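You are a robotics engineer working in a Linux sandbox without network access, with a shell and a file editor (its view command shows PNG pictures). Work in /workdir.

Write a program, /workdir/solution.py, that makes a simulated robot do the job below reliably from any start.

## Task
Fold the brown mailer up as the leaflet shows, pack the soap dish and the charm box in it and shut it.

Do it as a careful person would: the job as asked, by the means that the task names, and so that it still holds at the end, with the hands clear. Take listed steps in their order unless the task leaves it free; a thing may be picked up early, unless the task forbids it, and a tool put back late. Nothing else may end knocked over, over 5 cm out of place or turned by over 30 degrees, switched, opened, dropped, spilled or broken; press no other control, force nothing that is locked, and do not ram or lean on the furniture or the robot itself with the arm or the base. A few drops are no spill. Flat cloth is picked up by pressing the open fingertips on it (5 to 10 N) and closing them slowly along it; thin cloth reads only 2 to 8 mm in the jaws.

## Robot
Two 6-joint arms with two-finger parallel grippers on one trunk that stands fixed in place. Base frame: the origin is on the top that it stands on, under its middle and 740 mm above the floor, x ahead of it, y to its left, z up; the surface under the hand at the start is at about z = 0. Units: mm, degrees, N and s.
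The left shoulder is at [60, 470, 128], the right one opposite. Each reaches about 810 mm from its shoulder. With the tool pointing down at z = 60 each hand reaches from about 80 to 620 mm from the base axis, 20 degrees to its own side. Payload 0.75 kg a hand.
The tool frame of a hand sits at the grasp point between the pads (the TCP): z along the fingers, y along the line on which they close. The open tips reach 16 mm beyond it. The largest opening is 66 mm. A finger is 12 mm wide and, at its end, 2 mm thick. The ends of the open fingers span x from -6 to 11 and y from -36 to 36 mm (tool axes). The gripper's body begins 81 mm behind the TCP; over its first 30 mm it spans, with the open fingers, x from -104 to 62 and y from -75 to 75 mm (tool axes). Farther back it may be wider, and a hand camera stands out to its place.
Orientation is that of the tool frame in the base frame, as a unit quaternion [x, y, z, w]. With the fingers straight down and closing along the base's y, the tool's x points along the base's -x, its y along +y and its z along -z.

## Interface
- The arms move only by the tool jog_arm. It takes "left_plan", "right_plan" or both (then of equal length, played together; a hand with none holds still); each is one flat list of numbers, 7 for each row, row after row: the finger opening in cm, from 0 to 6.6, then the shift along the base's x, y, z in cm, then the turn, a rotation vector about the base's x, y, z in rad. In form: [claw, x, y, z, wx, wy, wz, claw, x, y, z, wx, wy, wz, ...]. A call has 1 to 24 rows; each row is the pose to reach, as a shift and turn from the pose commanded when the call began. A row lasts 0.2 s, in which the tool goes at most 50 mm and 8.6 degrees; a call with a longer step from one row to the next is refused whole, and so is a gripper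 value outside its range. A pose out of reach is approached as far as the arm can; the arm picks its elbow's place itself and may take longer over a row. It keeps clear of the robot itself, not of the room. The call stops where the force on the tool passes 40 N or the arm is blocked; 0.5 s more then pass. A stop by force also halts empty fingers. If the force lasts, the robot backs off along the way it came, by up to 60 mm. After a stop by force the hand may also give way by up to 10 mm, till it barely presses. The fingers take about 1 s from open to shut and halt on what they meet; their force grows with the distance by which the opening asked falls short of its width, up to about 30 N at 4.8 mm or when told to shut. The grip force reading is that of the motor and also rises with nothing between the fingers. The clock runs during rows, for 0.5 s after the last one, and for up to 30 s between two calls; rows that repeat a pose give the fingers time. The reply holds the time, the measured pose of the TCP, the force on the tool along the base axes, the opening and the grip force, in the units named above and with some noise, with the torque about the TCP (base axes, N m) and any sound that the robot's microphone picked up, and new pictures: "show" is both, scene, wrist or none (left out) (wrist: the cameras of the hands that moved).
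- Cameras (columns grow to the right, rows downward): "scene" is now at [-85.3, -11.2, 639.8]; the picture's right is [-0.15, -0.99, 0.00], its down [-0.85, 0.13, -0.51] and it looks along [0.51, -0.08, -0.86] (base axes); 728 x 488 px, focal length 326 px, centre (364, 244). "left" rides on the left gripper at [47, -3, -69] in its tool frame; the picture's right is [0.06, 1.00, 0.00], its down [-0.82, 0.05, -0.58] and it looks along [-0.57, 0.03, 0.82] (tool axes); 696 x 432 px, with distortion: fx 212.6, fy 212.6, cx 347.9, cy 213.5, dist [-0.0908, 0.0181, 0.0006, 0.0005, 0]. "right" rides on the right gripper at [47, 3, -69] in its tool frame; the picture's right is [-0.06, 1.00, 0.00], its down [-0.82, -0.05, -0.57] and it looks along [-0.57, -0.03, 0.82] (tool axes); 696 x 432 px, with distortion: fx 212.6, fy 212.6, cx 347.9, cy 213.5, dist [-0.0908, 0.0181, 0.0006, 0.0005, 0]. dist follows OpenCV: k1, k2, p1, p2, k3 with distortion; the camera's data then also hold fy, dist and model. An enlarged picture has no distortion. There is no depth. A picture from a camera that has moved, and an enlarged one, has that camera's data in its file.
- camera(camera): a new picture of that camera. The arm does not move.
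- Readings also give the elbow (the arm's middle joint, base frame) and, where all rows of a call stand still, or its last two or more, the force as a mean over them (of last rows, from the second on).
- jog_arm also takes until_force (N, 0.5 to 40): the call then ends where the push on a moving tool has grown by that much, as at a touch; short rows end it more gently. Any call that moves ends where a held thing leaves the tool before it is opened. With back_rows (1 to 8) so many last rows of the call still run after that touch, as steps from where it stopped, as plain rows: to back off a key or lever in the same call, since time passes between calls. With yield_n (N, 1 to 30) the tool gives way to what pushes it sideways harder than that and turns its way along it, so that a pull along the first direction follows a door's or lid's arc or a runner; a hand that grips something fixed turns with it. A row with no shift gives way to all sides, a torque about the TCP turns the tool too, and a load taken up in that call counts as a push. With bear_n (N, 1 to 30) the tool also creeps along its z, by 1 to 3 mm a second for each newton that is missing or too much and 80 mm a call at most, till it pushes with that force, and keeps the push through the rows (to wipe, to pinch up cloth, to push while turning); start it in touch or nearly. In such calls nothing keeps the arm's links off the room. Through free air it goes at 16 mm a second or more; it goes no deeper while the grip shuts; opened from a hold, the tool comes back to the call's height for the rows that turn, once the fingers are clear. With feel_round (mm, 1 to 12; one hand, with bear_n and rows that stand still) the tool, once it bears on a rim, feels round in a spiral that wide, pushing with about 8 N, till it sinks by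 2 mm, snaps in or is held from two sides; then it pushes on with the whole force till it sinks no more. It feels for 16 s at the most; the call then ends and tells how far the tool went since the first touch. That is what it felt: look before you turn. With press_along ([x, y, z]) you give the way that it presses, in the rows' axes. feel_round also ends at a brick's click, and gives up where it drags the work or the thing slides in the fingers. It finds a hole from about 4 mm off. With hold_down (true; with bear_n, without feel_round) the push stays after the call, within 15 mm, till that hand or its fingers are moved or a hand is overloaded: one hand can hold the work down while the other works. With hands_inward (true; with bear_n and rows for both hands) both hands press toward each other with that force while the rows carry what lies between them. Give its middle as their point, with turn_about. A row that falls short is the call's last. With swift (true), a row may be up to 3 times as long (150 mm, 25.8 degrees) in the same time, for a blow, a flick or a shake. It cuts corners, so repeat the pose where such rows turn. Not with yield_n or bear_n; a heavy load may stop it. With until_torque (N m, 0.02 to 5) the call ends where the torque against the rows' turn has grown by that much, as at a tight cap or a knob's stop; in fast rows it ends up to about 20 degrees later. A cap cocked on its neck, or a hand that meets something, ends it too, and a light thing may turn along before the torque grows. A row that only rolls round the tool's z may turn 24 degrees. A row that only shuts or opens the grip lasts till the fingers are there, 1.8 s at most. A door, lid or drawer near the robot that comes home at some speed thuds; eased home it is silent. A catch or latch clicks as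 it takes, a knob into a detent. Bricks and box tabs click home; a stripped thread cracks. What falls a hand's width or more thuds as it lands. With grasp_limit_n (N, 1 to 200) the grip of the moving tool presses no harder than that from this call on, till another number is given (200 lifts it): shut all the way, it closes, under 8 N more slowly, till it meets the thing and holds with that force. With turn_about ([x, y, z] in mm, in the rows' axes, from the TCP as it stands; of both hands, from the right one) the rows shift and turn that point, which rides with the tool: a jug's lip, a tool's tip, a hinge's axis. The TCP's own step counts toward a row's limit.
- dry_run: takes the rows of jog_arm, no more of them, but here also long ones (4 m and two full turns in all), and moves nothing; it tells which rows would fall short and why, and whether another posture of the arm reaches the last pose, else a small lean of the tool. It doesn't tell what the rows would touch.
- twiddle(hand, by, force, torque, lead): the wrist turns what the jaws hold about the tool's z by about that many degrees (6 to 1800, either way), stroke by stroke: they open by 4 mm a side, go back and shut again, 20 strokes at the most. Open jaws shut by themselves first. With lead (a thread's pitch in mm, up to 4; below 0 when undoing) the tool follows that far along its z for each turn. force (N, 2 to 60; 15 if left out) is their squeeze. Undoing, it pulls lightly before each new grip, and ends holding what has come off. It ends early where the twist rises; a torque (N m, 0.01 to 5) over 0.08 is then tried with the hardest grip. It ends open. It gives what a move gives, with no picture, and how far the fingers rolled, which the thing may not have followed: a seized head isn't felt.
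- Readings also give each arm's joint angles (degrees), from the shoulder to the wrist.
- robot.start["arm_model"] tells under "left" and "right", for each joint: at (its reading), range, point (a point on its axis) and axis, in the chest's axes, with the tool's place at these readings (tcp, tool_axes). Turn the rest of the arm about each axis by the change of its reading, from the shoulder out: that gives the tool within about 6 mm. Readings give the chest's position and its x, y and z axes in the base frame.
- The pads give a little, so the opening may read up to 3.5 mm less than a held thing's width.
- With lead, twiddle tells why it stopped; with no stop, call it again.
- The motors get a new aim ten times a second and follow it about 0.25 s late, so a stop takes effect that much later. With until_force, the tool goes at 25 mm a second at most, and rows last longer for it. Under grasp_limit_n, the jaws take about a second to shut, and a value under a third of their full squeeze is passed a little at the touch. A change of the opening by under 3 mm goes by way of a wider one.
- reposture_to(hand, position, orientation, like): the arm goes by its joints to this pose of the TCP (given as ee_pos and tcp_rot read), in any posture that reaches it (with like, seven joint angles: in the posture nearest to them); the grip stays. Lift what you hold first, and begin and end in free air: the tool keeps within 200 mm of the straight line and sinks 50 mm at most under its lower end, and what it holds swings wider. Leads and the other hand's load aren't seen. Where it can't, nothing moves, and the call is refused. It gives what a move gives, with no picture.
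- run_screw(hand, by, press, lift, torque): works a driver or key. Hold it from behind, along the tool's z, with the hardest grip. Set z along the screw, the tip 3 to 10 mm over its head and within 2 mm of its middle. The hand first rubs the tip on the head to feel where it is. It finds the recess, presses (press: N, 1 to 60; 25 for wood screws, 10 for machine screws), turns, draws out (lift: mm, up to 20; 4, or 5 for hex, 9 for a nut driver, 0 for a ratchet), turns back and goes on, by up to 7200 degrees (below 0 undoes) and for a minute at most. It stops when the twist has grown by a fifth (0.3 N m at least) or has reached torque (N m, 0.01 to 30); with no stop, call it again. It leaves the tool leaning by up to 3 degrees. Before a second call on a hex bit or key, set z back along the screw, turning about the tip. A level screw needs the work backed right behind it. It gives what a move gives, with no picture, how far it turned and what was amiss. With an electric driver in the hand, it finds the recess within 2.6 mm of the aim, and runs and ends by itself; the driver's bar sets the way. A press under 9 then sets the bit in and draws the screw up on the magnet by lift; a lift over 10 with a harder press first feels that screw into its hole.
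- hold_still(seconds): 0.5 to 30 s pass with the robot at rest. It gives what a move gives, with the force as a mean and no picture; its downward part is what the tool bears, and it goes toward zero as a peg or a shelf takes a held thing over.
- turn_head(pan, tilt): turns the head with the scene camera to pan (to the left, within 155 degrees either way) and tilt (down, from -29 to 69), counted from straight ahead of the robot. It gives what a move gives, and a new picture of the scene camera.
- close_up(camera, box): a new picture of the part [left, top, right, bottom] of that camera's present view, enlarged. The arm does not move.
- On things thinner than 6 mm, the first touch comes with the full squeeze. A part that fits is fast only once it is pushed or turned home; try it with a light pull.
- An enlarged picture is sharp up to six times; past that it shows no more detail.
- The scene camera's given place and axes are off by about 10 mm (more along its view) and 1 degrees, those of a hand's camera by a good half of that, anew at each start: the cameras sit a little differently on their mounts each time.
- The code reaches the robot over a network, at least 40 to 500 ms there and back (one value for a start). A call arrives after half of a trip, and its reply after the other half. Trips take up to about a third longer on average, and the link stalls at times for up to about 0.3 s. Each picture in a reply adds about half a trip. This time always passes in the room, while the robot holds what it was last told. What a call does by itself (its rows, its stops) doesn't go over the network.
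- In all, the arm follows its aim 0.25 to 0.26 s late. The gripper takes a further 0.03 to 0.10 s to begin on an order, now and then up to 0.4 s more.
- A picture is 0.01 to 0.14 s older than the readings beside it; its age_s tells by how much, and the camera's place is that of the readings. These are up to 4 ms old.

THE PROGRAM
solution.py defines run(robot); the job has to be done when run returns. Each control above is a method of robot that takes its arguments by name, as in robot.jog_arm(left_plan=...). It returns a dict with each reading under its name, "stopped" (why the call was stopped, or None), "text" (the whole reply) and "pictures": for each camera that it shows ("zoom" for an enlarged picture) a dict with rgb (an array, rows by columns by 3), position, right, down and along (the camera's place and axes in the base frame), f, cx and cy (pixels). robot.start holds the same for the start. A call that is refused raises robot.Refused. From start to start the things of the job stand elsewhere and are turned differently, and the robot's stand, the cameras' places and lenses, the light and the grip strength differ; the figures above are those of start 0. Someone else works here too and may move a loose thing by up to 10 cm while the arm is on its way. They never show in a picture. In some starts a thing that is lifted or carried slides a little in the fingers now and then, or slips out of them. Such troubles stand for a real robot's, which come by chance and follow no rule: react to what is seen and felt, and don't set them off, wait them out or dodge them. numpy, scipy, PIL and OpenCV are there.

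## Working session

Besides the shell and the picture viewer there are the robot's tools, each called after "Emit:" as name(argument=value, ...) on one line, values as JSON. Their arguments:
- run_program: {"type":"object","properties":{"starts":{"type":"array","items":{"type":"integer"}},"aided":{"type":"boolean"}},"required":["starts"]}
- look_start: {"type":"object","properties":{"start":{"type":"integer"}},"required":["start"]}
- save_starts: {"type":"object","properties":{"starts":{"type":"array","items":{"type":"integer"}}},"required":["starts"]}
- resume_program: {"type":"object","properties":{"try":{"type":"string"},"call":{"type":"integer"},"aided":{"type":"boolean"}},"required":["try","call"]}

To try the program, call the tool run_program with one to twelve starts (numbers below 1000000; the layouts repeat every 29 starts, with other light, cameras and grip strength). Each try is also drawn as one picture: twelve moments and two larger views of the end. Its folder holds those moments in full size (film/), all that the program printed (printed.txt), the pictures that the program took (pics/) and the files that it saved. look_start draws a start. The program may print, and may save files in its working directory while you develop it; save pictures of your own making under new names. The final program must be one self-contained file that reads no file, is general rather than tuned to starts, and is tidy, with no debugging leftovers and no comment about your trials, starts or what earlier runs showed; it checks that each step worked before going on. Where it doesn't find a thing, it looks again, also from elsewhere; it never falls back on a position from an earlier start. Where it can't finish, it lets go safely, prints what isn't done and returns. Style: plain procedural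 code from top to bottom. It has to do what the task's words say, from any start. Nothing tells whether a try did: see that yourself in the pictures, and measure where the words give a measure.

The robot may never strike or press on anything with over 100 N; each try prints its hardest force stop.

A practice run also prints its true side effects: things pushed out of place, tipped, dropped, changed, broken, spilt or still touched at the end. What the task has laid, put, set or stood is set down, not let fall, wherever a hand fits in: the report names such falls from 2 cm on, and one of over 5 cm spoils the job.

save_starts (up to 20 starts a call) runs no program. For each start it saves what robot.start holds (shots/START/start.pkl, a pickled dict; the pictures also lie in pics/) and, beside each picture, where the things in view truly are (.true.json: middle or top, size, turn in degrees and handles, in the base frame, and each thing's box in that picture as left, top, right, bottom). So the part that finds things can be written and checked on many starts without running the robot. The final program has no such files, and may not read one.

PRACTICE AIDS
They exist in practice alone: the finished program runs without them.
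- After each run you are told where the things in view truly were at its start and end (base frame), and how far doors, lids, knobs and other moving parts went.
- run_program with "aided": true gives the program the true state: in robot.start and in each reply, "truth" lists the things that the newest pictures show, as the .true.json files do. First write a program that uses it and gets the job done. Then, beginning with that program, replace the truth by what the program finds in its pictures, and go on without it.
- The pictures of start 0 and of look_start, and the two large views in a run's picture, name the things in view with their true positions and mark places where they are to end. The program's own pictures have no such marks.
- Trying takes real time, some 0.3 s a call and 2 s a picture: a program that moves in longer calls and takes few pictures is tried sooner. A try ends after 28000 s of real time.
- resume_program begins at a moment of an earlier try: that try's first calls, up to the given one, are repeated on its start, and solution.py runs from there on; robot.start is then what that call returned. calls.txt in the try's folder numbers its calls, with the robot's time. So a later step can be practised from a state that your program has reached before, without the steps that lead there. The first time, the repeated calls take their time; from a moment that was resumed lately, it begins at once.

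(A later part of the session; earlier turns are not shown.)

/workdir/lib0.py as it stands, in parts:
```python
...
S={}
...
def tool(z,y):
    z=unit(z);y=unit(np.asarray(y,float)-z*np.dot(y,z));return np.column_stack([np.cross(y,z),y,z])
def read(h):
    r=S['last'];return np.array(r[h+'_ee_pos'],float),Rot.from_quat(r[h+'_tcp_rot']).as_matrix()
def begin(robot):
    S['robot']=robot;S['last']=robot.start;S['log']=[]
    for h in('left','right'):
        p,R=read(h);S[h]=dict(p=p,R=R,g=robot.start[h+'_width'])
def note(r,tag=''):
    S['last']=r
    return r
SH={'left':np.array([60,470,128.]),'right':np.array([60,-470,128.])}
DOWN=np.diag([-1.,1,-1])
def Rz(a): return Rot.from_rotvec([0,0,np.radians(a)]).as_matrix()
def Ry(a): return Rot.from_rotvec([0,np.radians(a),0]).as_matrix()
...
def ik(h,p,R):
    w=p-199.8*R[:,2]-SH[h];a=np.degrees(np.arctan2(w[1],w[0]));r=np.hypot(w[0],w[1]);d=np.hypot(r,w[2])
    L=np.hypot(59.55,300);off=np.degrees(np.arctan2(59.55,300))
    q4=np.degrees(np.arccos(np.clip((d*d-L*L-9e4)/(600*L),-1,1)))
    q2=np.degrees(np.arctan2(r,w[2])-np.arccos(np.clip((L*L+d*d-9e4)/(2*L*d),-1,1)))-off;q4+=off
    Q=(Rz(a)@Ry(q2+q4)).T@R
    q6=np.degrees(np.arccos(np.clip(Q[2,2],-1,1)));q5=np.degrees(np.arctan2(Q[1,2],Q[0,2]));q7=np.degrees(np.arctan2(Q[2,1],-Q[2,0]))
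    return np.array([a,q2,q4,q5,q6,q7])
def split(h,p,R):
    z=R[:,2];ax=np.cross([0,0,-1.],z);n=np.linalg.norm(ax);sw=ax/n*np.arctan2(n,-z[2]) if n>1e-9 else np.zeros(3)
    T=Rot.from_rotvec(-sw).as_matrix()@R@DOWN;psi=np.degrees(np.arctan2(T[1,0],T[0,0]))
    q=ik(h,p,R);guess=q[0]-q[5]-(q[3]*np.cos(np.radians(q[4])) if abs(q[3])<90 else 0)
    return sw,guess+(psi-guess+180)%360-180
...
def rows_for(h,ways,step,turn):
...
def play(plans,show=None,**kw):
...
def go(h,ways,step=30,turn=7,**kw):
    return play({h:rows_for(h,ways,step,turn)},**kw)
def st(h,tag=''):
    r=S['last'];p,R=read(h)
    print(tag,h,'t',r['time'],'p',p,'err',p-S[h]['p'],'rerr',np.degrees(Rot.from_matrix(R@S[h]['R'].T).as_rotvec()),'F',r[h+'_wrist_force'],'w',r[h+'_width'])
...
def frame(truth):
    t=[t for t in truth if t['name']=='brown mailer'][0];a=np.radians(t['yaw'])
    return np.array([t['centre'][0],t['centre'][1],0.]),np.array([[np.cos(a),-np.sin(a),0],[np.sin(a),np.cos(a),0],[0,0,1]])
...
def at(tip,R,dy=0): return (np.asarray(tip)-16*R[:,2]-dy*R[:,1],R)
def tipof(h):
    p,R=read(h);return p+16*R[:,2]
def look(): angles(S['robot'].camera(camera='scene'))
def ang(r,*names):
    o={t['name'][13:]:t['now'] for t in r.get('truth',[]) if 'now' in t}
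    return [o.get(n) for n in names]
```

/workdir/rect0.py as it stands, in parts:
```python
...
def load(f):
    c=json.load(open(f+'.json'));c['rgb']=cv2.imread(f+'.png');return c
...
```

Emit:
run_program(starts=[7], aided=true)

```text
start 7: the program ran to its end; ended at 34 s after 16 calls; force stops 1, the hardest at 40 N; side effects: mailer is still touched; picture: runs/018_start7/film.png
truly, at the start (base frame, mm): brown mailer middle [118.0, -41.0, 2.0], turned 92.0 degrees; soap dish middle [221.0, 286.0, 9.0], turned -80.0 degrees; brown mailer inside top [114.0, -41.0, 3.0], turned 92.0 degrees; charm box middle [30.0, -337.0, 9.0], turned -8.0 degrees; brown mailer right front ear middle [199.0, 71.0, 2.0], turned to -0.0 degrees (shut 90.0, open 0.0); brown mailer front wall middle [204.0, -39.0, 2.0], turned to 0.0 degrees (shut 90.0, open 0.0); brown mailer left front ear middle [206.0, -149.0, 2.0], turned to -0.0 degrees (shut 90.0, open 0.0); brown mailer right outer wall middle [115.0, 77.0, 2.0], turned to -0.0 degrees (shut 90.0, open 0.0); brown mailer right wall top middle [114.0, 109.0, 2.0], turned to 0.0 degrees (shut 90.0, open 0.0); brown mailer right inner wall middle [113.0, 142.0, 2.0], turned to 0.0 degrees (shut 90.0, open 0.0); brown mailer left inner wall middle [124.0, -224.0, 2.0], turned to 0.0 degrees (shut 90.0, open 0.0); brown mailer left outer wall middle [122.0, -159.0, 2.0], turned to -0.0 degrees (shut 90.0, open 0.0); brown mailer left wall top middle [123.0, -192.0, 2.0], turned to 0.0 degrees (shut 90.0, open 0.0); brown mailer right back ear middle [30.0, 66.0, 2.0], turned to 0.0 degrees (shut 90.0, open 0.0); brown mailer back wall middle [32.0, -44.0, 2.0], turned to -0.0 degrees (shut 90.0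, open 0.0); brown mailer left back ear middle [37.0, -154.0, 2.0], turned to 0.0 degrees (shut 90.0, open 0.0)
truly, at the end (base frame, mm): brown mailer middle [112.0, -33.0, 2.0], turned 93.0 degrees; soap dish middle [221.0, 286.0, 9.0], turned -80.0 degrees; brown mailer inside top [108.0, -33.0, 3.0], turned 93.0 degrees; charm box middle [30.0, -337.0, 9.0], turned -8.0 degrees; brown mailer front wall middle [198.0, -29.0, 2.0], turned to 0.4 degrees (shut 90.0, open 0.0); brown mailer back wall middle [26.0, -37.0, 2.0], turned to -0.0 degrees (shut 90.0, open 0.0); brown mailer right outer wall middle [107.0, 85.0, 2.0], turned to 0.2 degrees (shut 90.0, open 0.0); brown mailer right front ear middle [192.0, 81.0, 2.0], turned to 0.1 degrees (shut 90.0, open 0.0); brown mailer right back ear middle [23.0, 73.0, 2.0], turned to 0.1 degrees (shut 90.0, open 0.0); brown mailer right wall top middle [105.0, 118.0, 2.0], turned to -0.0 degrees (shut 90.0, open 0.0); brown mailer left outer wall middle [118.0, -151.0, 2.0], turned to 0.2 degrees (shut 90.0, open 0.0); brown mailer left front ear middle [202.0, -139.0, 2.0], turned to 0.0 degrees (shut 90.0, open 0.0); brown mailer left back ear middle [33.0, -146.0, 2.0], turned to 0.1 degrees (shut 90.0, open 0.0); brown mailer right inner wall middle [104.0, 150.0, 2.0], turned to -0.0 degrees (shut 90.0, open 0.0); brown mailer lid middle [-58.0, -40.0, 2.0], turned to 0.0 degrees (shut 90.0, open 0.0); brown mailer right lid wing middle [-63.0, 58.0, 2.0], turned to 0.1 degrees (shut 90.0, open 0.0)
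truly, parts that move: brown mailer right front ear turns from 90 (shut) to 0 (open) degrees: -0 at the start, -0 to 0.1 on the way, 0.1 at the end; brown mailer front wall turns from 90 (shut) to 0 (open) degrees: 0 at the start, 0 to 1.2 on the way, 0.4 at the end; brown mailer left front ear turns from 90 (shut) to 0 (open) degrees: -0 at the start, -0 to -0 on the way, 0 at the end; brown mailer right outer wall turns from 90 (shut) to 0 (open) degrees: -0 at the start, -0 to 0.2 on the way, 0.2 at the end; brown mailer right wall top turns from 90 (shut) to 0 (open) degrees: 0 at the start, 0 to 0 on the way, -0 at the end; brown mailer right inner wall turns from 90 (shut) to 0 (open) degrees: 0 at the start, 0 to 0 on the way, -0 at the end; brown mailer left inner wall turns from 90 (shut) to 0 (open) degrees: 0 at the start, 0 to 0 on the way, -0 at the end; brown mailer left outer wall turns from 90 (shut) to 0 (open) degrees: -0 at the start, -0 to 0.2 on the way, 0.2 at the end
[ 88.   16.  125.2 -60.9  14.1 138.1]
 right t 7.6 p [126.9 -20.6  18.7] err [3.4 6.2 7.4] rerr [ 2.8 -1.3 -0.4] F [0.2, -9.9, 23.2] w 0.1
[118. -33.   0.] [ 20.7 -13.7   5.9]
STOPPED stopped in row 6 (left hand): the force on the tool changed by as much as was asked; the c
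[  25.2 -121.3   -2.2] [-1.1, -0.1, 2.0]
   -85 1 [  29.9 -113.8   -2.1] [ -3.1 -10.7   1.4] 0.1 [([117.0, -32.0, 2.0], 92.0, 0)]
STOPPED stopped in row 3 (right hand): the force on the tool passed its limit at 40 N (the reading
   -85 15 [  31.6 -112.3    1.5] [-0.4  0.1  0.4] 1.2 [([116.0, -32.0, 2.0], 93.0, 0)]
   -83 30 [ 25.9 -88.7  18. ] [-3.5 -1.6 -0.4] 0.4 [([112.0, -33.0, 2.0], 93.0, 0)]
   -75 42 [ 25.5 -80.2  30. ] [-4.4 -2.3  0.1] 0.4 [([112.0, -33.0, 2.0], 93.0, 0)]
   -62 48 [ 25.5 -66.9  37. ] [-3.2 -1.6 -0.6] 0.4 [([112.0, -33.0, 2.0], 93.0, 0)]
   -50 50 [ 25.9 -54.7  38.9] [-3.5 -1.1 -0.6] 0.4 [([112.0, -33.0, 2.0], 93.0, 0)]
  rest [0.4]
      [([112.0, -33.0, 2.0], 93.0, 0)] {}
```

```bash
cd /workdir && python3 - <<'E'
s=open('lib0.py').read()
s=s.replace("""def note(r,tag=''):
    S['last']=r
    return r""","""def note(r,tag=''):
    S['last']=r
    S['log'].append(({h:dict(S[h]) for h in('left','right')},{k:v for k,v in r.items() if k!='pictures'}))
    pickle.dump(S['log'],open('log.pkl','wb'))
    return r""")
open('lib0.py','w').write(s)
E
cat > e.py <<'E'
def both(l=None,r=None,step=30,turn=7,**kw):
    return play({'left':rows_for('left',l or [(None,None)],step,turn),'right':rows_for('right',r or [(None,None)],step,turn)},**kw)
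def run(robot):
    begin(robot)
    rng=np.random.default_rng(0)
    for k in range(16):
        w={}
        for h,s in(('left',1),('right',-1)):
            p=np.array([rng.uniform(120,280),s*rng.uniform(130,230),rng.uniform(60,120)])
            R=tool([rng.uniform(-.4,.4),-s*rng.uniform(-.1,.7),-1],Rz(rng.uniform(-70,70))@[s,0,0])
            w[h]=[(p,R,0)]
        both(w['left'],w['right'])
        d={h:rng.normal(size=3)*8 for h in w}
        both([(S['left']['p']+d['left'],None)],[(S['right']['p']+d['right'],None)])
    c0,M=frame(robot.start['truth'])
    W=lambda x,y,z:c0+M@[x,y,z]
    Rr=tool([0,.6,-1],[-1,0,0]);Rl=tool([0,-.6,-1],[1,0,0])
    both([at(W(170,0,30),Rl)],[at(W(0,0,30),Rr)])
    for d in(0,-5,-10,-15):
        both(None,[at(W(0,0,d),Rr)],step=5);st('right',d)
    both();st('right','both');both([at(W(170,0,50),Rl)]);st('right','both');robot.camera(camera='scene');both();st('right','both')
    note(robot.hold_still(seconds=3));st('right','still');both();st('right','both')
    go('left',[at(W(170,0,30),Rl)]);st('right','left only');both();st('right','both')
    both(None,[at(W(0,0,40),Rr)],step=10);st('right')
E
cat lib0.py e.py > solution.py
```

```text
(no output)
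```

Emit:
run_program(starts=[28], aided=true)

```text
start 28: the program ran to its end; ended at 94 s after 46 calls; force stops 0; side effects: none; picture: runs/019_start28/film.png
truly, at the start (base frame, mm): brown mailer middle [178.0, -16.0, 2.0], turned 91.0 degrees; soap dish middle [198.0, 345.0, 9.0], turned 22.0 degrees; brown mailer inside top [174.0, -16.0, 3.0], turned 91.0 degrees; charm box middle [119.0, -292.0, 9.0], turned -164.0 degrees; brown mailer left front ear middle [264.0, -124.0, 2.0], turned to -0.0 degrees (shut 90.0, open 0.0); brown mailer right front ear middle [261.0, 95.0, 2.0], turned to -0.0 degrees (shut 90.0, open 0.0); brown mailer left inner wall middle [181.0, -199.0, 2.0], turned to 0.0 degrees (shut 90.0, open 0.0); brown mailer right wall top middle [176.0, 135.0, 2.0], turned to 0.0 degrees (shut 90.0, open 0.0); brown mailer right inner wall middle [175.0, 167.0, 2.0], turned to 0.0 degrees (shut 90.0, open 0.0); brown mailer left wall top middle [180.0, -167.0, 2.0], turned to 0.0 degrees (shut 90.0, open 0.0); brown mailer right outer wall middle [176.0, 102.0, 2.0], turned to -0.0 degrees (shut 90.0, open 0.0); brown mailer left outer wall middle [180.0, -134.0, 2.0], turned to -0.0 degrees (shut 90.0, open 0.0); brown mailer front wall middle [264.0, -15.0, 2.0], turned to 0.0 degrees (shut 90.0, open 0.0); brown mailer right back ear middle [92.0, 93.0, 2.0], turned to 0.0 degrees (shut 90.0, open 0.0); brown mailer left back ear middle [95.0, -127.0, 2.0], turned to 0.0 degrees (shut 90.0, open 0.0); brown mailer back wall middle [92.0, -17.0, 2.0], turned to -0.0 degrees (shut 90.0, open 0.0)
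truly, at the end (base frame, mm): brown mailer middle [177.0, -16.0, 2.0], turned 90.0 degrees; soap dish middle [198.0, 345.0, 9.0], turned 22.0 degrees; brown mailer inside top [173.0, -16.0, 3.0], turned 90.0 degrees; charm box middle [119.0, -292.0, 9.0], turned -164.0 degrees; brown mailer right inner wall middle [176.0, 167.0, 2.0], turned to 0.0 degrees (shut 90.0, open 0.0); brown mailer right wall top middle [176.0, 135.0, 2.0], turned to 0.0 degrees (shut 90.0, open 0.0); brown mailer right outer wall middle [176.0, 102.0, 2.0], turned to 0.0 degrees (shut 90.0, open 0.0); brown mailer back wall middle [91.0, -17.0, 2.0], turned to 0.0 degrees (shut 90.0, open 0.0); brown mailer front wall middle [263.0, -15.0, 2.0], turned to 0.1 degrees (shut 90.0, open 0.0); brown mailer left outer wall middle [178.0, -134.0, 2.0], turned to 0.1 degrees (shut 90.0, open 0.0); brown mailer right back ear middle [92.0, 93.0, 2.0], turned to 0.0 degrees (shut 90.0, open 0.0); brown mailer right front ear middle [261.0, 94.0, 2.0], turned to 0.0 degrees (shut 90.0, open 0.0); brown mailer left back ear middle [93.0, -126.0, 2.0], turned to 0.0 degrees (shut 90.0, open 0.0); brown mailer left front ear middle [263.0, -125.0, 2.0], turned to 0.0 degrees (shut 90.0, open 0.0); brown mailer left wall top middle [178.0, -167.0, 2.0], turned to -0.0 degrees (shut 90.0, open 0.0); brown mailer left inner wall middle [178.0, -199.0, 2.0], turned to -0.0 degrees (shut 90.0, open 0.0)
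truly, parts that move: brown mailer left front ear turns from 90 (shut) to 0 (open) degrees: -0 at the start, -0 to -0 on the way, 0 at the end; brown mailer right front ear turns from 90 (shut) to 0 (open) degrees: -0 at the start, -0 to -0 on the way, 0 at the end; brown mailer left inner wall turns from 90 (shut) to 0 (open) degrees: 0 at the start, 0 to 0 on the way, -0 at the end; brown mailer right wall top turns from 90 (shut) to 0 (open) degrees: 0 at the start, 0 to 0 on the way, 0 at the end; brown mailer right inner wall turns from 90 (shut) to 0 (open) degrees: 0 at the start, 0 to 0 on the way, 0 at the end; brown mailer left wall top turns from 90 (shut) to 0 (open) degrees: 0 at the start, 0 to 0 on the way, -0 at the end; brown mailer right outer wall turns from 90 (shut) to 0 (open) degrees: -0 at the start, -0 to -0 on the way, 0 at the end; brown mailer left outer wall turns from 90 (shut) to 0 (open) degrees: -0 at the start, -0 to 0.1 on the way, 0.1 at the end
0 right t 79.8 p [178.4 -26.   19.5] err [ 0.4 -1.8  5.8] rerr [0.4 0.8 0.1] F [0.9, 1.0, 1.0] w 0.0
-5 right t 80.7 p [179.  -23.8  18.1] err [1.  0.4 9.4] rerr [1.1 0.6 0.3] F [0.0, -1.5, 7.2] w 0.0
-10 right t 81.6 p [179.9 -22.2  17.9] err [ 1.9  2.  14.2] rerr [1.6 0.5 0.2] F [-1.1, -5.5, 13.0] w 0.0
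-15 right t 82.5 p [180.2 -19.9  17.7] err [ 2.2  4.3 19. ] rerr [2.2 0.4 0.2] F [-2.1, -7.3, 18.1] w 0.0
both right t 83.4 p [180.3 -19.9  17.6] err [ 2.3  4.3 18.9] rerr [2.3 0.4 0.2] F [-1.6, -6.9, 18.6] w 0.0
both right t 84.3 p [180.3 -19.8  17.6] err [ 2.3  4.4 18.9] rerr [2.3 0.4 0. ] F [-1.5, -7.6, 18.5] w 0.0
both right t 85.6 p [180.3 -19.8  17.6] err [ 2.3  4.4 18.9] rerr [2.3 0.4 0. ] F [-1.3, -6.0, 18.7] w 0.0
still right t 89.3 p [180.3 -19.7  17.6] err [ 2.3  4.5 18.9] rerr [2.3 0.4 0. ] F [-1.2, -6.6, 17.6] w 0.0
both right t 90.2 p [180.3 -19.7  17.6] err [ 2.3  4.5 18.9] rerr [2.3 0.4 0. ] F [-1.1, -6.3, 18.3] w 0.0
left only right t 91.2 p [180.3 -19.6  17.6] err [ 2.3  4.6 18.9] rerr [2.3 0.4 0. ] F [-1.7, -5.1, 18.3] w 0.0
both right t 92.1 p [180.3 -19.6  17.6] err [ 2.3  4.6 18.9] rerr [2.3 0.4 0. ] F [-1.6, -6.1, 18.6] w 0.0
 right t 94.0 p [175.2 -30.7  44. ] err [-2.8 -6.5 -9.7] rerr [-1.3  1.3  0.6] F [-0.6, -0.9, -1.2] w 0.0
```

```bash
cd /workdir && ls runs/019_start28 && cat > fit1.py <<'E'
exec(open('lib0.py').read())
import sys
np.set_printoptions(precision=2)
log=pickle.load(open(sys.argv[1],'rb'))
def chain(h,q):
    R1=Rz(q[0]);o=SH[h];R2=R1@Ry(q[1]);e=o+R2@[59.55,0,300];R3=R2@Ry(q[2]);w=e+R3@[0,0,300];R4=R3@Rz(q[3]);R5=R4@Ry(q[4]);R6=R5@Rz(q[5]);p=w+R6@[0,0,199.8]
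    ax=[R1[:,2],R1[:,1],R1[:,1],R3[:,2],R4[:,1],R5[:,2]];pt=[o,o,e,w,w,w]
    J=np.array([np.r_[np.cross(a,p-c)/1000,a] for a,c in zip(ax,pt)]).T
    return p,R6,J
for h in('left','right'):
    E=[];T=[]
    for c,r in log:
        p=np.array(r[h+'_ee_pos']);R=Rot.from_quat(r[h+'_tcp_rot']).as_matrix()
        q=ik(h,p,R);qc=ik(h,c[h]['p'],c[h]['R']);pp,RR,J=chain(h,q)
        tau=J.T@np.r_[r[h+'_wrist_force'],r[h+'_wrist_torque']]
        E.append(q-qc);T.append(tau)
        if h=='right':print(q.round(0),q-qc,tau)
    E=np.radians(E);T=np.array(T)
    for j in range(6):
        A=np.c_[E[:,j],np.ones(len(E))];x=np.linalg.lstsq(A,T[:,j],rcond=None)[0]
        print(h,j,x,np.std(A@x-T[:,j]).round(3),'err range',np.degrees(np.percentile(E[:32,j],[0,10,50,90,100])))
E
python3 fit1.py runs/019_start28/log.pkl
```

```text
calls.txt
film
film.png
log.pkl
pics
printed.txt
solution.py
left 0 [ 1.97 -0.04] 0.19 err range [-0.23  0.04  0.54  0.9   0.95]
left 1 [13.18  0.1 ] 0.245 err range [-1.85 -1.36 -0.42  0.61  0.71]
left 2 [ 7.78 -0.  ] 0.487 err range [-1.44 -1.12  0.03  0.34  1.06]
left 3 [0.17 0.01] 0.085 err range [-2.1  -1.16 -0.6   0.39  1.47]
left 4 [ 6.48 -0.2 ] 0.208 err range [0.32 0.46 1.65 3.05 3.69]
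left 5 [ 0.33 -0.01] 0.031 err range [-1.75 -0.93  0.36  1.35  2.13]
[ 60. -20. 144.  -3.  23.  37.] [-0.59 -0.45 -0.55  1.17  1.1  -1.71] [-0.11 -0.04 -0.56 -0.03 -0.25  0.  ]
[ 61. -22. 146.  -4.  23.  39.] [-0.47 -0.66 -0.39  1.19  1.05 -1.51] [-0.15 -0.32 -0.94 -0.02 -0.39  0.02]
[ 66. -16. 133. -13.  35. -32.] [-1.36 -0.78  0.06  3.7   1.25 -3.75] [-0.53  0.34  0.78 -0.08  0.38  0.04]
[ 66. -16. 133. -13.  36. -33.] [-0.54 -0.79  0.08  3.13  1.38 -3.38] [0.19 0.3  0.82 0.12 0.31 0.01]
[ 71.  -2. 123. -17.  52. -27.] [-0.97 -0.64 -0.12  2.16  1.34 -2.81] [-0.05  0.22  0.75  0.05  0.39 -0.04]
[ 72.  -3. 123. -17.  53. -26.] [-1.11  0.21 -0.24  2.15  1.26 -2.98] [-0.1   0.57  0.2  -0.05 -0.17 -0.06]
[ 69.   0. 123.   1.  50. -45.] [-0.24 -0.53  0.01  1.34  1.73 -1.19] [ 0.5   0.14  0.67  0.19  0.42 -0.  ]
[ 71.  -1. 123.   0.  50. -43.] [-1.01  0.32 -0.62  1.8   1.28 -2.29] [ 0.01  0.12 -0.5   0.02 -0.4  -0.01]
[ 47.  -3. 119.  16.  53. -90.] [-0.61 -0.27 -0.07  0.87  2.41 -0.65] [-0.09  0.17  0.58 -0.11  0.26  0.01]
[ 47.  -2. 116.  16.  56. -90.] [-0.55 -0.22 -0.09  1.11  2.36 -1.21] [ 0.27 -0.01  0.5   0.02  0.32 -0.03]
[ 78. -27. 140. -13.  49.  33.] [-0.95 -0.95 -0.51  1.19  0.62 -2.1 ] [ 0.08 -0.15 -0.49  0.   -0.24 -0.02]
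[ 81. -26. 141. -15.  47.  38.] [-0.73 -1.54 -0.53  1.06  0.91 -1.75] [-0.25 -0.08 -0.11 -0.12  0.01  0.02]
[ 39.  -3. 123.  39.  62.  -9.] [ 0.04 -0.97  0.77  0.15  0.04  0.42] [ 0.08 -0.08  0.75 -0.22  0.45  0.01]
[ 38.  -1. 123.  40.  60. -11.] [ 0.17 -1.13  0.83  0.28  0.21  0.41] [ 0.39  0.19  0.64 -0.08  0.35 -0.  ]
[ 42.  -4. 130.  37.  44. -89.] [-1.09  0.45 -1.05  0.58  2.71 -0.08] [-0.1  -0.08 -0.49  0.11 -0.26  0.03]
[ 46.  -6. 131.  37.  42. -86.] [-1.13  0.55 -1.07  0.68  2.71 -1.16] [ 0.02 -0.   -0.55  0.14 -0.25  0.  ]
[ 82.  -6. 130.  -6.  49. -33.] [-0.82 -1.03  0.5   1.76  1.06 -2.15] [-0.07  0.15  0.44 -0.06  0.23 -0.02]
[ 82.  -5. 130.  -6.  47. -33.] [-0.27 -1.19 -0.41  1.78  1.3  -1.83] [ 0.02 -0.07 -0.27  0.02 -0.1   0.02]
[ 64.  -5. 128. -22.  42.  34.] [-0.28 -1.22  0.97  1.58  0.3  -2.26] [-0.14  0.16  0.92  0.04  0.51 -0.04]
[ 63.  -3. 128. -23.  39.  34.] [-0.22 -1.2   0.13  1.58  0.23 -2.17] [ 0.22 -0.36 -0.43  0.02 -0.12 -0.01]
[ 64. -12. 129.  -1.  59. -29.] [-1.08 -0.44 -0.51  1.64  1.28 -1.69] [-0.26  0.06 -0.36 -0.13 -0.3   0.05]
[ 63. -12. 129.  -1.  58. -31.] [-0.75 -0.99 -0.19  1.59  1.44 -1.76] [-0.04 -0.08  0.02 -0.06  0.11 -0.01]
[ 46.  -3. 119.  27.  69. -90.] [-0.17  0.13 -0.23  0.28  1.93  0.23] [ 0.46  0.11  1.05 -0.04  0.61  0.01]
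[ 47.  -3. 118.  27.  69. -89.] [-1.03 -0.11  0.2   0.46  2.   -0.99] [ 0.17 -0.16  0.4  -0.09  0.41 -0.04]
[ 79. -10. 125.  -4.  47.  37.] [-0.27 -0.66  0.18  0.31  0.04 -0.83] [ 0.05 -0.02 -0.7   0.01 -0.39  0.01]
[ 78. -10. 126.  -3.  46.  36.] [ 0.21 -1.11  0.18 -0.15 -0.02 -0.02] [-0.09 -0.19 -0.23  0.01 -0.05  0.04]
[ 57. -29. 145.  25.  43. -62.] [-1.02 -0.16 -0.75  1.48  2.27 -1.77] [ 0.05 -0.06 -0.16  0.07 -0.05  0.01]
[ 54. -27. 145.  28.  43. -67.] [-0.99 -0.66  0.14  1.22  2.31 -1.43] [ 0.47  0.28  1.07 -0.01  0.54 -0.03]
[ 40. -12. 132.  35.  53. -36.] [-0.43 -0.53  0.34  0.65  1.05 -0.82] [ 0.11  0.1   0.57 -0.14  0.24 -0.04]
[ 40. -12. 132.  35.  53. -35.] [-1.1   0.29 -0.59  0.8   1.29 -1.22] [-0.22 -0.01 -0.62  0.04 -0.36 -0.01]
[ 61. -10. 126. -13.  42. -56.] [-1.3  -0.22 -0.6   3.3   2.08 -3.42] [-0.22  0.11  0.69  0.06  0.4   0.07]
[ 61. -10. 126. -12.  42. -57.] [-0.7  -0.24 -0.98  3.03  2.2  -3.43] [ 0.21 -0.09  0.09  0.05  0.1  -0.03]
[ 70.  13. 116.  27.  25. -42.] [-0.72 -0.78  1.01  1.78  1.39 -2.22] [ 0.12  0.18  0.9  -0.07  0.43 -0.01]
[ 70.  17. 117.  34.  20. -49.] [-0.59 -0.93  0.21  1.85  1.13 -1.76] [-0.26 -0.55 -0.74  0.02 -0.27 -0.01]
[ 70.  17. 117.  36.  19. -51.] [-0.63 -1.22  0.08  2.62  1.   -2.72] [-0.2  -3.08 -1.64  0.16 -0.24  0.04]
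[ 70.  18. 117.  37.  18. -53.] [-0.71 -1.74 -0.06  2.76  1.15 -2.76] [-0.17 -5.26 -1.86  0.17  0.02  0.03]
[ 70.  18. 117.  39.  18. -55.] [-0.7  -2.19 -0.27  2.96  1.29 -2.93] [ 0.15 -7.44 -2.73  0.19  0.05 -0.05]
[ 70.  18. 117.  39.  18. -55.] [-0.69 -2.19 -0.2   3.14  1.12 -3.13] [-0.08 -7.7  -3.06  0.28 -0.08  0.02]
[ 70.  18. 117.  39.  18. -54.] [-0.66 -2.19 -0.21  3.01  1.07 -2.83] [-0.23 -7.57 -2.78  0.24 -0.03  0.03]
[ 70.  18. 117.  39.  18. -54.] [-0.66 -2.19 -0.21  3.01  1.07 -2.83] [-0.08 -7.88 -3.48  0.26 -0.25 -0.03]
[ 70.  18. 117.  39.  18. -54.] [-0.65 -2.17 -0.23  2.99  1.08 -2.8 ] [-0.25 -7.33 -2.95  0.29 -0.14  0.06]
[ 70.  18. 117.  39.  18. -54.] [-0.65 -2.17 -0.23  2.99  1.08 -2.8 ] [-0.24 -7.64 -3.24  0.28 -0.2   0.03]
[ 70.  18. 117.  39.  18. -54.] [-0.65 -2.16 -0.25  2.97  1.08 -2.77] [ 0.15 -7.76 -3.61  0.35 -0.26  0.03]
[ 70.  18. 117.  39.  18. -54.] [-0.65 -2.16 -0.25  2.97  1.08 -2.77] [ 0.03 -7.81 -3.37  0.31 -0.17  0.01]
[ 71.  13. 115.  26.  26. -41.] [-0.48  0.65  0.83  2.48  0.76 -2.76] [ 0.21  0.64  0.78 -0.08  0.3  -0.05]
right 0 [14.26  0.17] 0.199 err range [-1.36 -1.11 -0.71 -0.18  0.21]
right 1 [170.17   1.01] 1.759 err range [-1.54 -1.18 -0.59  0.28  0.55]
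right 2 [49.98 -0.42] 1.331 err range [-1.07 -0.74 -0.16  0.49  0.97]
right 3 [ 4.53 -0.09] 0.11 err range [-0.15  0.29  1.21  2.94  3.7 ]
right 4 [ 3.97 -0.05] 0.294 err range [-0.02  0.21  1.29  2.36  2.71]
right 5 [-0.04  0.  ] 0.03 err range [-3.75 -3.34 -1.7  -0.03  0.42]
```

```bash
cd /workdir && cat > fit2.py <<'E'
exec(open('fit1.py').read().split("for h in('left','right'):\n    E")[0])
from scipy.optimize import least_squares
start=pickle.load(open('shots/28/start.pkl','rb'))
for h in('left','right'):
    p0=np.array(start[h+'_ee_pos']);R0=Rot.from_quat(start[h+'_tcp_rot']).as_matrix()
    print(h,p0,Rot.from_matrix(R0@DOWN.T).as_rotvec()*57.3)
    Q=[ik(h,np.array(r[h+'_ee_pos']),Rot.from_quat(r[h+'_tcp_rot']).as_matrix()) for c,r in log[:32]]
    def errs(x):
        dR=Rot.from_rotvec(np.radians(x[3:6])).as_matrix()
        QC=np.array([ik(h,c[h]['p']+x[:3],c[h]['R']@R0.T@dR@R0) for c,r in log[:32]])
        return np.array(Q)-QC,np.vstack([QC[:1]-ik(h,p0,R0),np.diff(QC,axis=0)])
    def res(x):
        E,D=errs(x);out=[]
        e=np.zeros(6)
        for k in range(32):
            e=np.clip(e-D[k],-x[6:12],x[6:12]);out.append(E[k]-e-x[12:18]*[0,1,1,0,1,0])
        return (np.array(out)*[1,1,1,.3,.5,.2]).ravel()
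    s=least_squares(res,np.r_[np.zeros(6),np.ones(6)*.5,np.zeros(6)],loss='soft_l1',f_scale=.2)
    print('offset',s.x[:6],'band',s.x[6:12],'sag',s.x[12:],'rms',res(s.x).reshape(-1,6).std(0))
    E,D=errs(s.x)
    if h=='right':
        for k in range(32):print(D[k].round(1),E[k], log[k][1]['right_joint angles'])
E
python3 fit2.py runs/019_start28/log.pkl
```

```text
left [315.6 158.9 245.5] [ 0.92  0.8  -0.34]
offset [-0.51  0.6   7.83 -0.96 -0.79  0.11] band [0.21 0.38 0.44 0.04 0.14 0.26] sag [-33.78   0.57   0.44   0.     0.     0.  ] rms [0.14 0.25 0.16 0.07 0.11 0.06]
right [ 371.6 -188.2  203.8] [-0.8   0.92  0.34]
offset [ 0.08 -0.81  7.51  0.75 -0.8   0.18] band [ 0.29  0.32  0.46  0.24 -2.27  0.32] sag [-0.08  0.57  0.27 -0.    2.39  0.  ] rms [0.15 0.28 0.24 0.06 0.13 0.06]
[ 18.1 -34.3  66.6  -3.  -67.7  -4.6] [-0.3   1.15 -0.57  0.29  0.64 -0.43] [59.8, -20.4, 0.0, 144.0, -2.4, 23.3, 36.5]
[ 0.9 -1.1  1.4 -1.3 -0.3  2. ] [-0.19  0.98 -0.41  0.31  0.55 -0.22] [60.8, -21.6, 0.0, 145.5, -3.9, 23.1, 38.8]
[  5.6   6.2 -13.3  -9.   12.4 -71.3] [-0.37  0.25  0.8   0.38  0.08  0.28] [66.3, -16.1, 0.0, 133.5, -13.0, 35.0, -31.9]
[-0.8  0.4 -0.9  0.8  0.4 -1.4] [ 0.43  0.22  0.84 -0.13  0.19  0.56] [66.3, -15.7, 0.0, 132.6, -12.6, 35.5, -33.1]
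[ 5.1 13.  -9.  -5.1 16.   6.9] [-0.22  0.48  0.39  0.3   0.4  -0.34] [70.8, -2.5, 0.0, 123.1, -17.4, 51.7, -27.0]
[ 1.7 -1.1  0.1 -0.   1.4  1.5] [-0.37  1.33  0.28  0.36  0.34 -0.57] [72.4, -2.7, 0.0, 123.1, -17.4, 53.0, -25.8]
[ -4.5   3.6  -0.6  18.6  -3.2 -21. ] [ 0.53  0.43  0.52 -0.27  0.3   0.81] [68.8, 0.0, 0.0, 122.7, 0.6, 49.8, -45.4]
[ 3.1 -1.5  0.6 -0.6  0.9  3.5] [-0.23  1.3  -0.12  0.21 -0.08 -0.3 ] [71.2, -0.6, 0.0, 122.7, 0.3, 50.3, -42.9]
[-24.4  -0.8  -4.8  16.2   3.  -47.8] [0.07 0.06 1.08 0.01 0.07 0.38] [47.0, -2.7, 0.0, 119.0, 16.4, 53.5, -90.2]
[-0.1  0.4 -2.6 -0.4  2.2  0.7] [ 0.12  0.06  1.11  0.24  0.04 -0.21] [47.0, -2.3, 0.0, 116.5, 16.2, 55.5, -90.1]
[ 32.1 -25.7  25.1 -29.8  -6.3 123.6] [-0.54  0.64 -0.25  0.43  0.01 -0.7 ] [78.3, -27.4, 0.0, 140.2, -13.2, 49.2, 32.8]
[ 2.9  2.2  0.6 -1.8 -2.1  4.4] [-0.39  0.13 -0.35  0.37  0.32 -0.41] [81.4, -25.7, 0.0, 140.7, -15.0, 47.4, 37.5]
[-43.2  22.2 -18.9  54.9  14.8 -47.6] [ 0.47  0.26  0.68 -0.4  -0.4   0.59] [39.1, -3.4, 0.0, 122.9, 39.1, 61.5, -9.1]
[-0.7  2.1  0.   0.7 -1.3 -2.1] [ 0.61  0.12  0.68 -0.28 -0.23  0.61] [38.5, -1.4, 0.0, 122.9, 39.7, 60.5, -10.9]
[  4.1  -3.7   8.6  -2.8 -17.2 -78.2] [-0.24  1.12 -0.31  0.21  0.44  0.53] [41.8, -4.1, 0.0, 130.4, 37.4, 44.0, -89.3]
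[ 4.3 -1.5  1.1 -0.9 -1.7  4.5] [-0.25  1.27 -0.37  0.17  0.48 -0.37] [46.0, -5.5, 0.0, 131.4, 36.5, 42.3, -85.8]
[ 35.3   1.   -3.2 -42.7   7.5  52.3] [-0.01  0.16  0.95  0.03 -0.18  0.1 ] [81.6, -5.6, 0.0, 129.6, -6.3, 49.1, -32.9]
[-0.5  1.   1.  -0.1 -2.1 -0.3] [ 0.53  0.04  0.   -0.02  0.05  0.53] [81.6, -4.6, 0.0, 129.7, -6.4, 47.4, -32.9]
[-17.6  -0.3  -2.3 -16.3  -5.8  67.5] [ 0.12  0.28  0.81  0.63  0.29 -0.65] [63.5, -4.7, 0.0, 128.2, -22.0, 41.7, 33.4]
[-1.   1.6  0.9 -0.8 -2.6  0.3] [ 0.19  0.34 -0.08  0.55  0.25 -0.47] [62.6, -3.0, 0.0, 128.1, -22.8, 39.2, 33.9]
[  1.7  -9.3   0.9  22.5  20.  -63.7] [-0.19  0.65  0.03  0.31  0.03  0.11] [64.1, -12.0, 0.0, 129.1, -0.8, 58.9, -28.9]
[-1.7  0.9 -0.4  0.2 -0.5 -1.8] [0.14 0.09 0.36 0.24 0.16 0.06] [62.6, -11.8, 0.0, 129.2, -0.6, 58.5, -30.9]
[-16.7   8.2 -10.4  28.   11.3 -59.6] [ 0.48  0.38  0.77 -0.29 -0.2   0.68] [46.3, -3.4, 0.0, 119.3, 26.8, 69.3, -89.9]
[ 1.9  0.9 -1.2  0.1 -0.5  1.8] [-0.38  0.15  1.18 -0.13 -0.09 -0.52] [47.2, -2.6, 0.0, 118.3, 27.1, 69.1, -89.3]
[ 31.7  -7.7   7.9 -30.9 -22.1 125.9] [-0.12  0.72  0.12  0.03 -0.17 -0.25] [79.2, -9.8, 0.0, 125.2, -3.5, 46.9, 36.8]
[-1.7  0.4  0.4  0.7 -0.9 -2. ] [ 0.39  0.27  0.1  -0.49 -0.23  0.61] [78.0, -9.8, 0.0, 125.5, -3.2, 46.1, 35.6]
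[-21.  -19.8  19.8  28.3  -3.  -97.1] [ 0.36  0.69  0.06  0.02 -0.02  0.22] [57.1, -29.3, 0.0, 145.3, 25.4, 43.1, -61.7]
[-3.4  2.5 -1.   2.1  0.  -5. ] [ 0.32  0.16  0.96 -0.05 -0.04  0.34] [53.6, -27.2, 0.0, 145.2, 27.4, 43.1, -66.6]
[-13.9  15.2 -13.    7.3   9.6  31.4] [ 0.34  0.49  0.56 -0.21 -0.13 -0.01] [39.7, -11.6, 0.0, 131.8, 34.7, 52.8, -35.8]
[ 0.8 -1.6  1.5 -0.1 -0.3  0.7] [-0.3   1.34 -0.36 -0.04  0.09 -0.4 ] [39.9, -12.5, 0.0, 132.4, 34.7, 52.6, -35.2]
[ 21.5   3.   -7.  -48.  -10.5 -21. ] [-0.45  0.52  0.46  0.66  0.39 -0.19] [61.2, -10.2, 0.0, 126.2, -12.6, 42.4, -56.0]
[-1.  -0.   0.4  0.4 -0.6 -1.2] [ 0.15  0.51  0.09  0.36  0.48 -0.18] [60.8, -10.3, 0.0, 126.2, -12.4, 41.9, -57.2]
```

```bash
cd /workdir && cat >> lib0.py <<'E'
KP=np.array([43,265,227,78,37,10.4])
def chain(h,q):
    R1=Rz(q[0]);o=SH[h];R2=R1@Ry(q[1]);e=o+R2@[59.55,0,300];R3=R2@Ry(q[2]);w=e+R3@[0,0,300];R4=R3@Rz(q[3]);R5=R4@Ry(q[4]);R6=R5@Rz(q[5]);p=w+R6@[0,0,199.8]
    ax=[R1[:,2],R1[:,1],R1[:,1],R3[:,2],R4[:,1],R5[:,2]];pt=[o,o,e,w,w,w]
    return p,R6,np.array([np.r_[np.cross(a,p-c)/1000,a] for a,c in zip(ax,pt)]).T
def load(h,tip,R,F,dy=0):
    p,_=at(tip,R,dy);q=ik(h,p,R);J=chain(h,q)[2]
    tau=J.T@np.r_[F,np.cross((tip-p)/1000,F)]
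    return chain(h,q+np.degrees(tau/KP))[:2]
def both(l=None,r=None,step=30,turn=7,**kw):
    return play({'left':rows_for('left',l or [(None,None)],step,turn),'right':rows_for('right',r or [(None,None)],step,turn)},**kw)
def tilt(r):
    return [(t['centre'],t['yaw'],t['tilt']) for t in r.get('truth',[]) if t['name']=='brown mailer']
E
cat > e.py <<'E'
def run(robot):
    begin(robot)
    c0,M=frame(robot.start['truth'])
    W=lambda x,y,z:c0+M@[x,y,z]
    Rr=M@tool([.6,-.3,-1],[1,0,0])
    L=lambda h:M.T@(tipof(h)+33*read(h)[1][:,1]-c0)
    Rl=M@tool([0,np.tan(np.radians(35)),-1],[0,-1,0])
    both([(*at(W(25,-135,60),Rl,33),66),at(W(25,-128,20),Rl,33)],[(*at(W(22,-10,60),Rr),0),at(W(22,-10,15),Rr)])
    both([at(W(25,-126,-5),Rl,33)],[at(W(22,-10,-2),Rr),load('right',W(22,-10,-2),Rr,[0,0,-16])],step=5);st('right');st('left')
    c0,M=frame(robot.camera(camera='scene')['truth']);print(c0, M.T@(tipof('right')-c0),L('left'))
    hold=W(22,-10,-2)
    def mv(th,N,T,dz=0,step=5,**k):
        a=np.radians(th);u=M@[0,-np.cos(a),np.sin(a)];t=M@[0,np.sin(a),np.cos(a)];F=-N*u+T*t
        r=both([load('left',W(25,-56.5,dz)+59.5*u,Rl,F,33)],[load('right',hold,Rr,np.array([0,0,-16])-F*[.6,.6,0])],step=step,show='scene')
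        print('  ',th,L('left'),M.T@r['left_wrist_force'],M.T@r['right_wrist_force'],ang(r,'front wall'),tilt(r))
    mv(0,10,0,-4)
    for th in(15,30,45,60,75):mv(th,10,3)
    def to(*pts,step=8):
        return both([at(W(25,y,z),Rl,33) for y,z in pts],step=step,show='scene')
    p=L('left');r=to((-100,p[2]+10),(-135,p[2]));print('  rest',ang(r,'front wall'))
    robot.hold_still(seconds=3);look()
    if ang(r,'front wall')[0]<3: return
    for y,z in((-70,35),(-55,40),(-40,45),(-25,45),(-15,42)):
        r=to((-135,5),(-110,2),(-95,15),(y,z));print('  push',y,z,L('left'),M.T@r['left_wrist_force'],ang(r,'front wall'),tilt(r))
        r=to((-95,30),(-135,30));print('  rest',ang(r,'front wall'))
    for k in range(3):
        r=robot.hold_still(seconds=5);look()
E
cat lib0.py e.py > solution.py
```

```text
(no output)
```

Emit:
run_program(starts=[7], aided=true)

```text
start 7: the program ran to its end; ended at 85 s after 28 calls; force stops 0; side effects: mailer is still touched; picture: runs/020_start7/film.png
truly, at the start (base frame, mm): brown mailer middle [118.0, -41.0, 2.0], turned 92.0 degrees; soap dish middle [221.0, 286.0, 9.0], turned -80.0 degrees; brown mailer inside top [114.0, -41.0, 3.0], turned 92.0 degrees; charm box middle [30.0, -337.0, 9.0], turned -8.0 degrees; brown mailer right front ear middle [199.0, 71.0, 2.0], turned to -0.0 degrees (shut 90.0, open 0.0); brown mailer front wall middle [204.0, -39.0, 2.0], turned to 0.0 degrees (shut 90.0, open 0.0); brown mailer left front ear middle [206.0, -149.0, 2.0], turned to -0.0 degrees (shut 90.0, open 0.0); brown mailer right outer wall middle [115.0, 77.0, 2.0], turned to -0.0 degrees (shut 90.0, open 0.0); brown mailer right wall top middle [114.0, 109.0, 2.0], turned to 0.0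 degrees (shut 90.0, open 0.0); brown mailer right inner wall middle [113.0, 142.0, 2.0], turned to 0.0 degrees (shut 90.0, open 0.0); brown mailer left inner wall middle [124.0, -224.0, 2.0], turned to 0.0 degrees (shut 90.0, open 0.0); brown mailer left outer wall middle [122.0, -159.0, 2.0], turned to -0.0 degrees (shut 90.0, open 0.0); brown mailer left wall top middle [123.0, -192.0, 2.0], turned to 0.0 degrees (shut 90.0, open 0.0); brown mailer right back ear middle [30.0, 66.0, 2.0], turned to 0.0 degrees (shut 90.0, open 0.0); brown mailer back wall middle [32.0, -44.0, 2.0], turned to -0.0 degrees (shut 90.0, open 0.0); brown mailer left back ear middle [37.0, -154.0, 2.0], turned to 0.0 degrees (shut 90.0, open 0.0)
truly, at the end (base frame, mm): brown mailer middle [119.0, -41.0, 2.0], turned 92.0 degrees; soap dish middle [221.0, 286.0, 9.0], turned -80.0 degrees; brown mailer inside top [115.0, -41.0, 3.0], turned 92.0 degrees; charm box middle [30.0, -337.0, 9.0], turned -8.0 degrees; brown mailer front wall middle [188.0, -39.0, 28.0], turned to 64.7 degrees (shut 90.0, open 0.0); brown mailer back wall middle [33.0, -43.0, 2.0], turned to 0.0 degrees (shut 90.0, open 0.0); brown mailer right outer wall middle [116.0, 77.0, 2.0], turned to 0.0 degrees (shut 90.0, open 0.0); brown mailer right front ear middle [184.0, 71.0, 27.0], turned to 0.0 degrees (shut 90.0, open 0.0); brown mailer right back ear middle [31.0, 67.0, 2.0], turned to 0.0 degrees (shut 90.0, open 0.0); brown mailer right wall top middle [115.0, 110.0, 2.0], turned to -0.0 degrees (shut 90.0, open 0.0); brown mailer left outer wall middle [123.0, -159.0, 2.0], turned to 0.0 degrees (shut 90.0, open 0.0); brown mailer left front ear middle [191.0, -148.0, 27.0], turned to -0.0 degrees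 (shut 90.0, open 0.0); brown mailer left back ear middle [38.0, -153.0, 2.0], turned to 0.0 degrees (shut 90.0, open 0.0); brown mailer right inner wall middle [114.0, 142.0, 2.0], turned to -0.0 degrees (shut 90.0, open 0.0); brown mailer lid middle [-51.0, -46.0, 2.0], turned to -0.0 degrees (shut 90.0, open 0.0); brown mailer left wall top middle [124.0, -191.0, 2.0], turned to -0.0 degrees (shut 90.0, open 0.0)
truly, parts that move: brown mailer right front ear turns from 90 (shut) to 0 (open) degrees: -0 at the start, -0 to -0 on the way, 0 at the end; brown mailer front wall turns from 90 (shut) to 0 (open) degrees: 0 at the start, 0 to 126.9 on the way, 64.7 at the end; brown mailer left front ear turns from 90 (shut) to 0 (open) degrees: -0 at the start, -0 to -0 on the way, -0 at the end; brown mailer right outer wall turns from 90 (shut) to 0 (open) degrees: -0 at the start, -0 to -0 on the way, 0 at the end; brown mailer right wall top turns from 90 (shut) to 0 (open) degrees: 0 at the start, 0 to 0 on the way, -0 at the end; brown mailer right inner wall turns from 90 (shut) to 0 (open) degrees: 0 at the start, 0 to 0 on the way, -0 at the end; brown mailer left inner wall turns from 90 (shut) to 0 (open) degrees: 0 at the start, 0 to 0 on the way, -0 at the end; brown mailer left outer wall turns from 90 (shut) to 0 (open) degrees: -0 at the start, -0 to -0 on the way, 0 at the end
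 right t 7.2 p [125.4 -27.6  18.4] err [-0.1 14.4 26.6] rerr [ 4.4 -0.7  0.1] F [1.0, 4.9, 18.7] w 0.0
 left t 7.2 p [227.2 -10.   34.5] err [2.  2.2 7.5] rerr [0.1 1.5 1.3] F [0.3, -0.6, 0.4] w 66.2
[118. -40.   0.] [ 20.2 -12.2   5.3] [  26.6 -127.2    2. ]
   0 [  30.2 -115.2   -2.3] [ -4.8 -19.    2.8] [ 0.  11.8 21.8] [0.0] [([118.0, -41.0, 2.0], 92.0, 0)]
   15 [  33.2 -114.3    7.7] [ -1.4 -18.9  -1.5] [-1.1 12.1 22.1] [8.6] [([118.0, -41.0, 2.0], 92.0, 0)]
   30 [  33.1 -109.3   23. ] [ -1.4 -17.9   2.2] [-1.1 11.5 22. ] [24.3] [([118.0, -41.0, 2.0], 92.0, 0)]
   45 [ 33.3 -99.1  38.6] [  2.2 -15.6   7.4] [-1.1 11.5 23.4] [42.6] [([118.0, -41.0, 2.0], 92.0, 0)]
   60 [ 33.2 -84.2  50. ] [  3.9 -10.9  10.4] [-4.1  8.5 26.7] [61.2] [([118.0, -41.0, 2.0], 92.0, 0)]
   75 [ 30.8 -63.5  56.7] [ 5.  -5.9 11.5] [-0.3  5.8 22.4] [81.5] [([118.0, -41.0, 2.0], 92.0, 0)]
  rest [39.8]
      [([118.0, -41.0, 2.0], 92.0, 0)] {'front wall': 39.8}
  push -70 35 [ 30.6 -76.4  25.7] [-5.5 -4.3 -2.6] [58.2] [([118.0, -41.0, 2.0], 92.0, 0)]
  rest [39.8]
  push -55 40 [ 32.5 -67.9  29. ] [-4.8 -5.  -2.9] [74.3] [([118.0, -41.0, 2.0], 92.0, 0)]
  rest [39.8]
  push -40 45 [ 33.3 -57.8  36.3] [-3.6 -5.8 -1.9] [91.6] [([119.0, -41.0, 2.0], 92.0, 0)]
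  rest [45.6]
  push -25 45 [ 31.6 -42.9  38.4] [-2.9 -5.8 -1. ] [111.8] [([119.0, -41.0, 2.0], 92.0, 0)]
  rest [56.5]
  push -15 42 [ 29.8 -31.   36. ] [-2.7 -5.7  0.8] [126.9] [([119.0, -41.0, 2.0], 92.0, 0)]
  rest [64.7]
      [([119.0, -41.0, 2.0], 92.0, 0)] {'front wall': 64.7}
      [([119.0, -41.0, 2.0], 92.0, 0)] {'front wall': 64.7}
      [([119.0, -41.0, 2.0], 92.0, 0)] {'front wall': 64.7}
```

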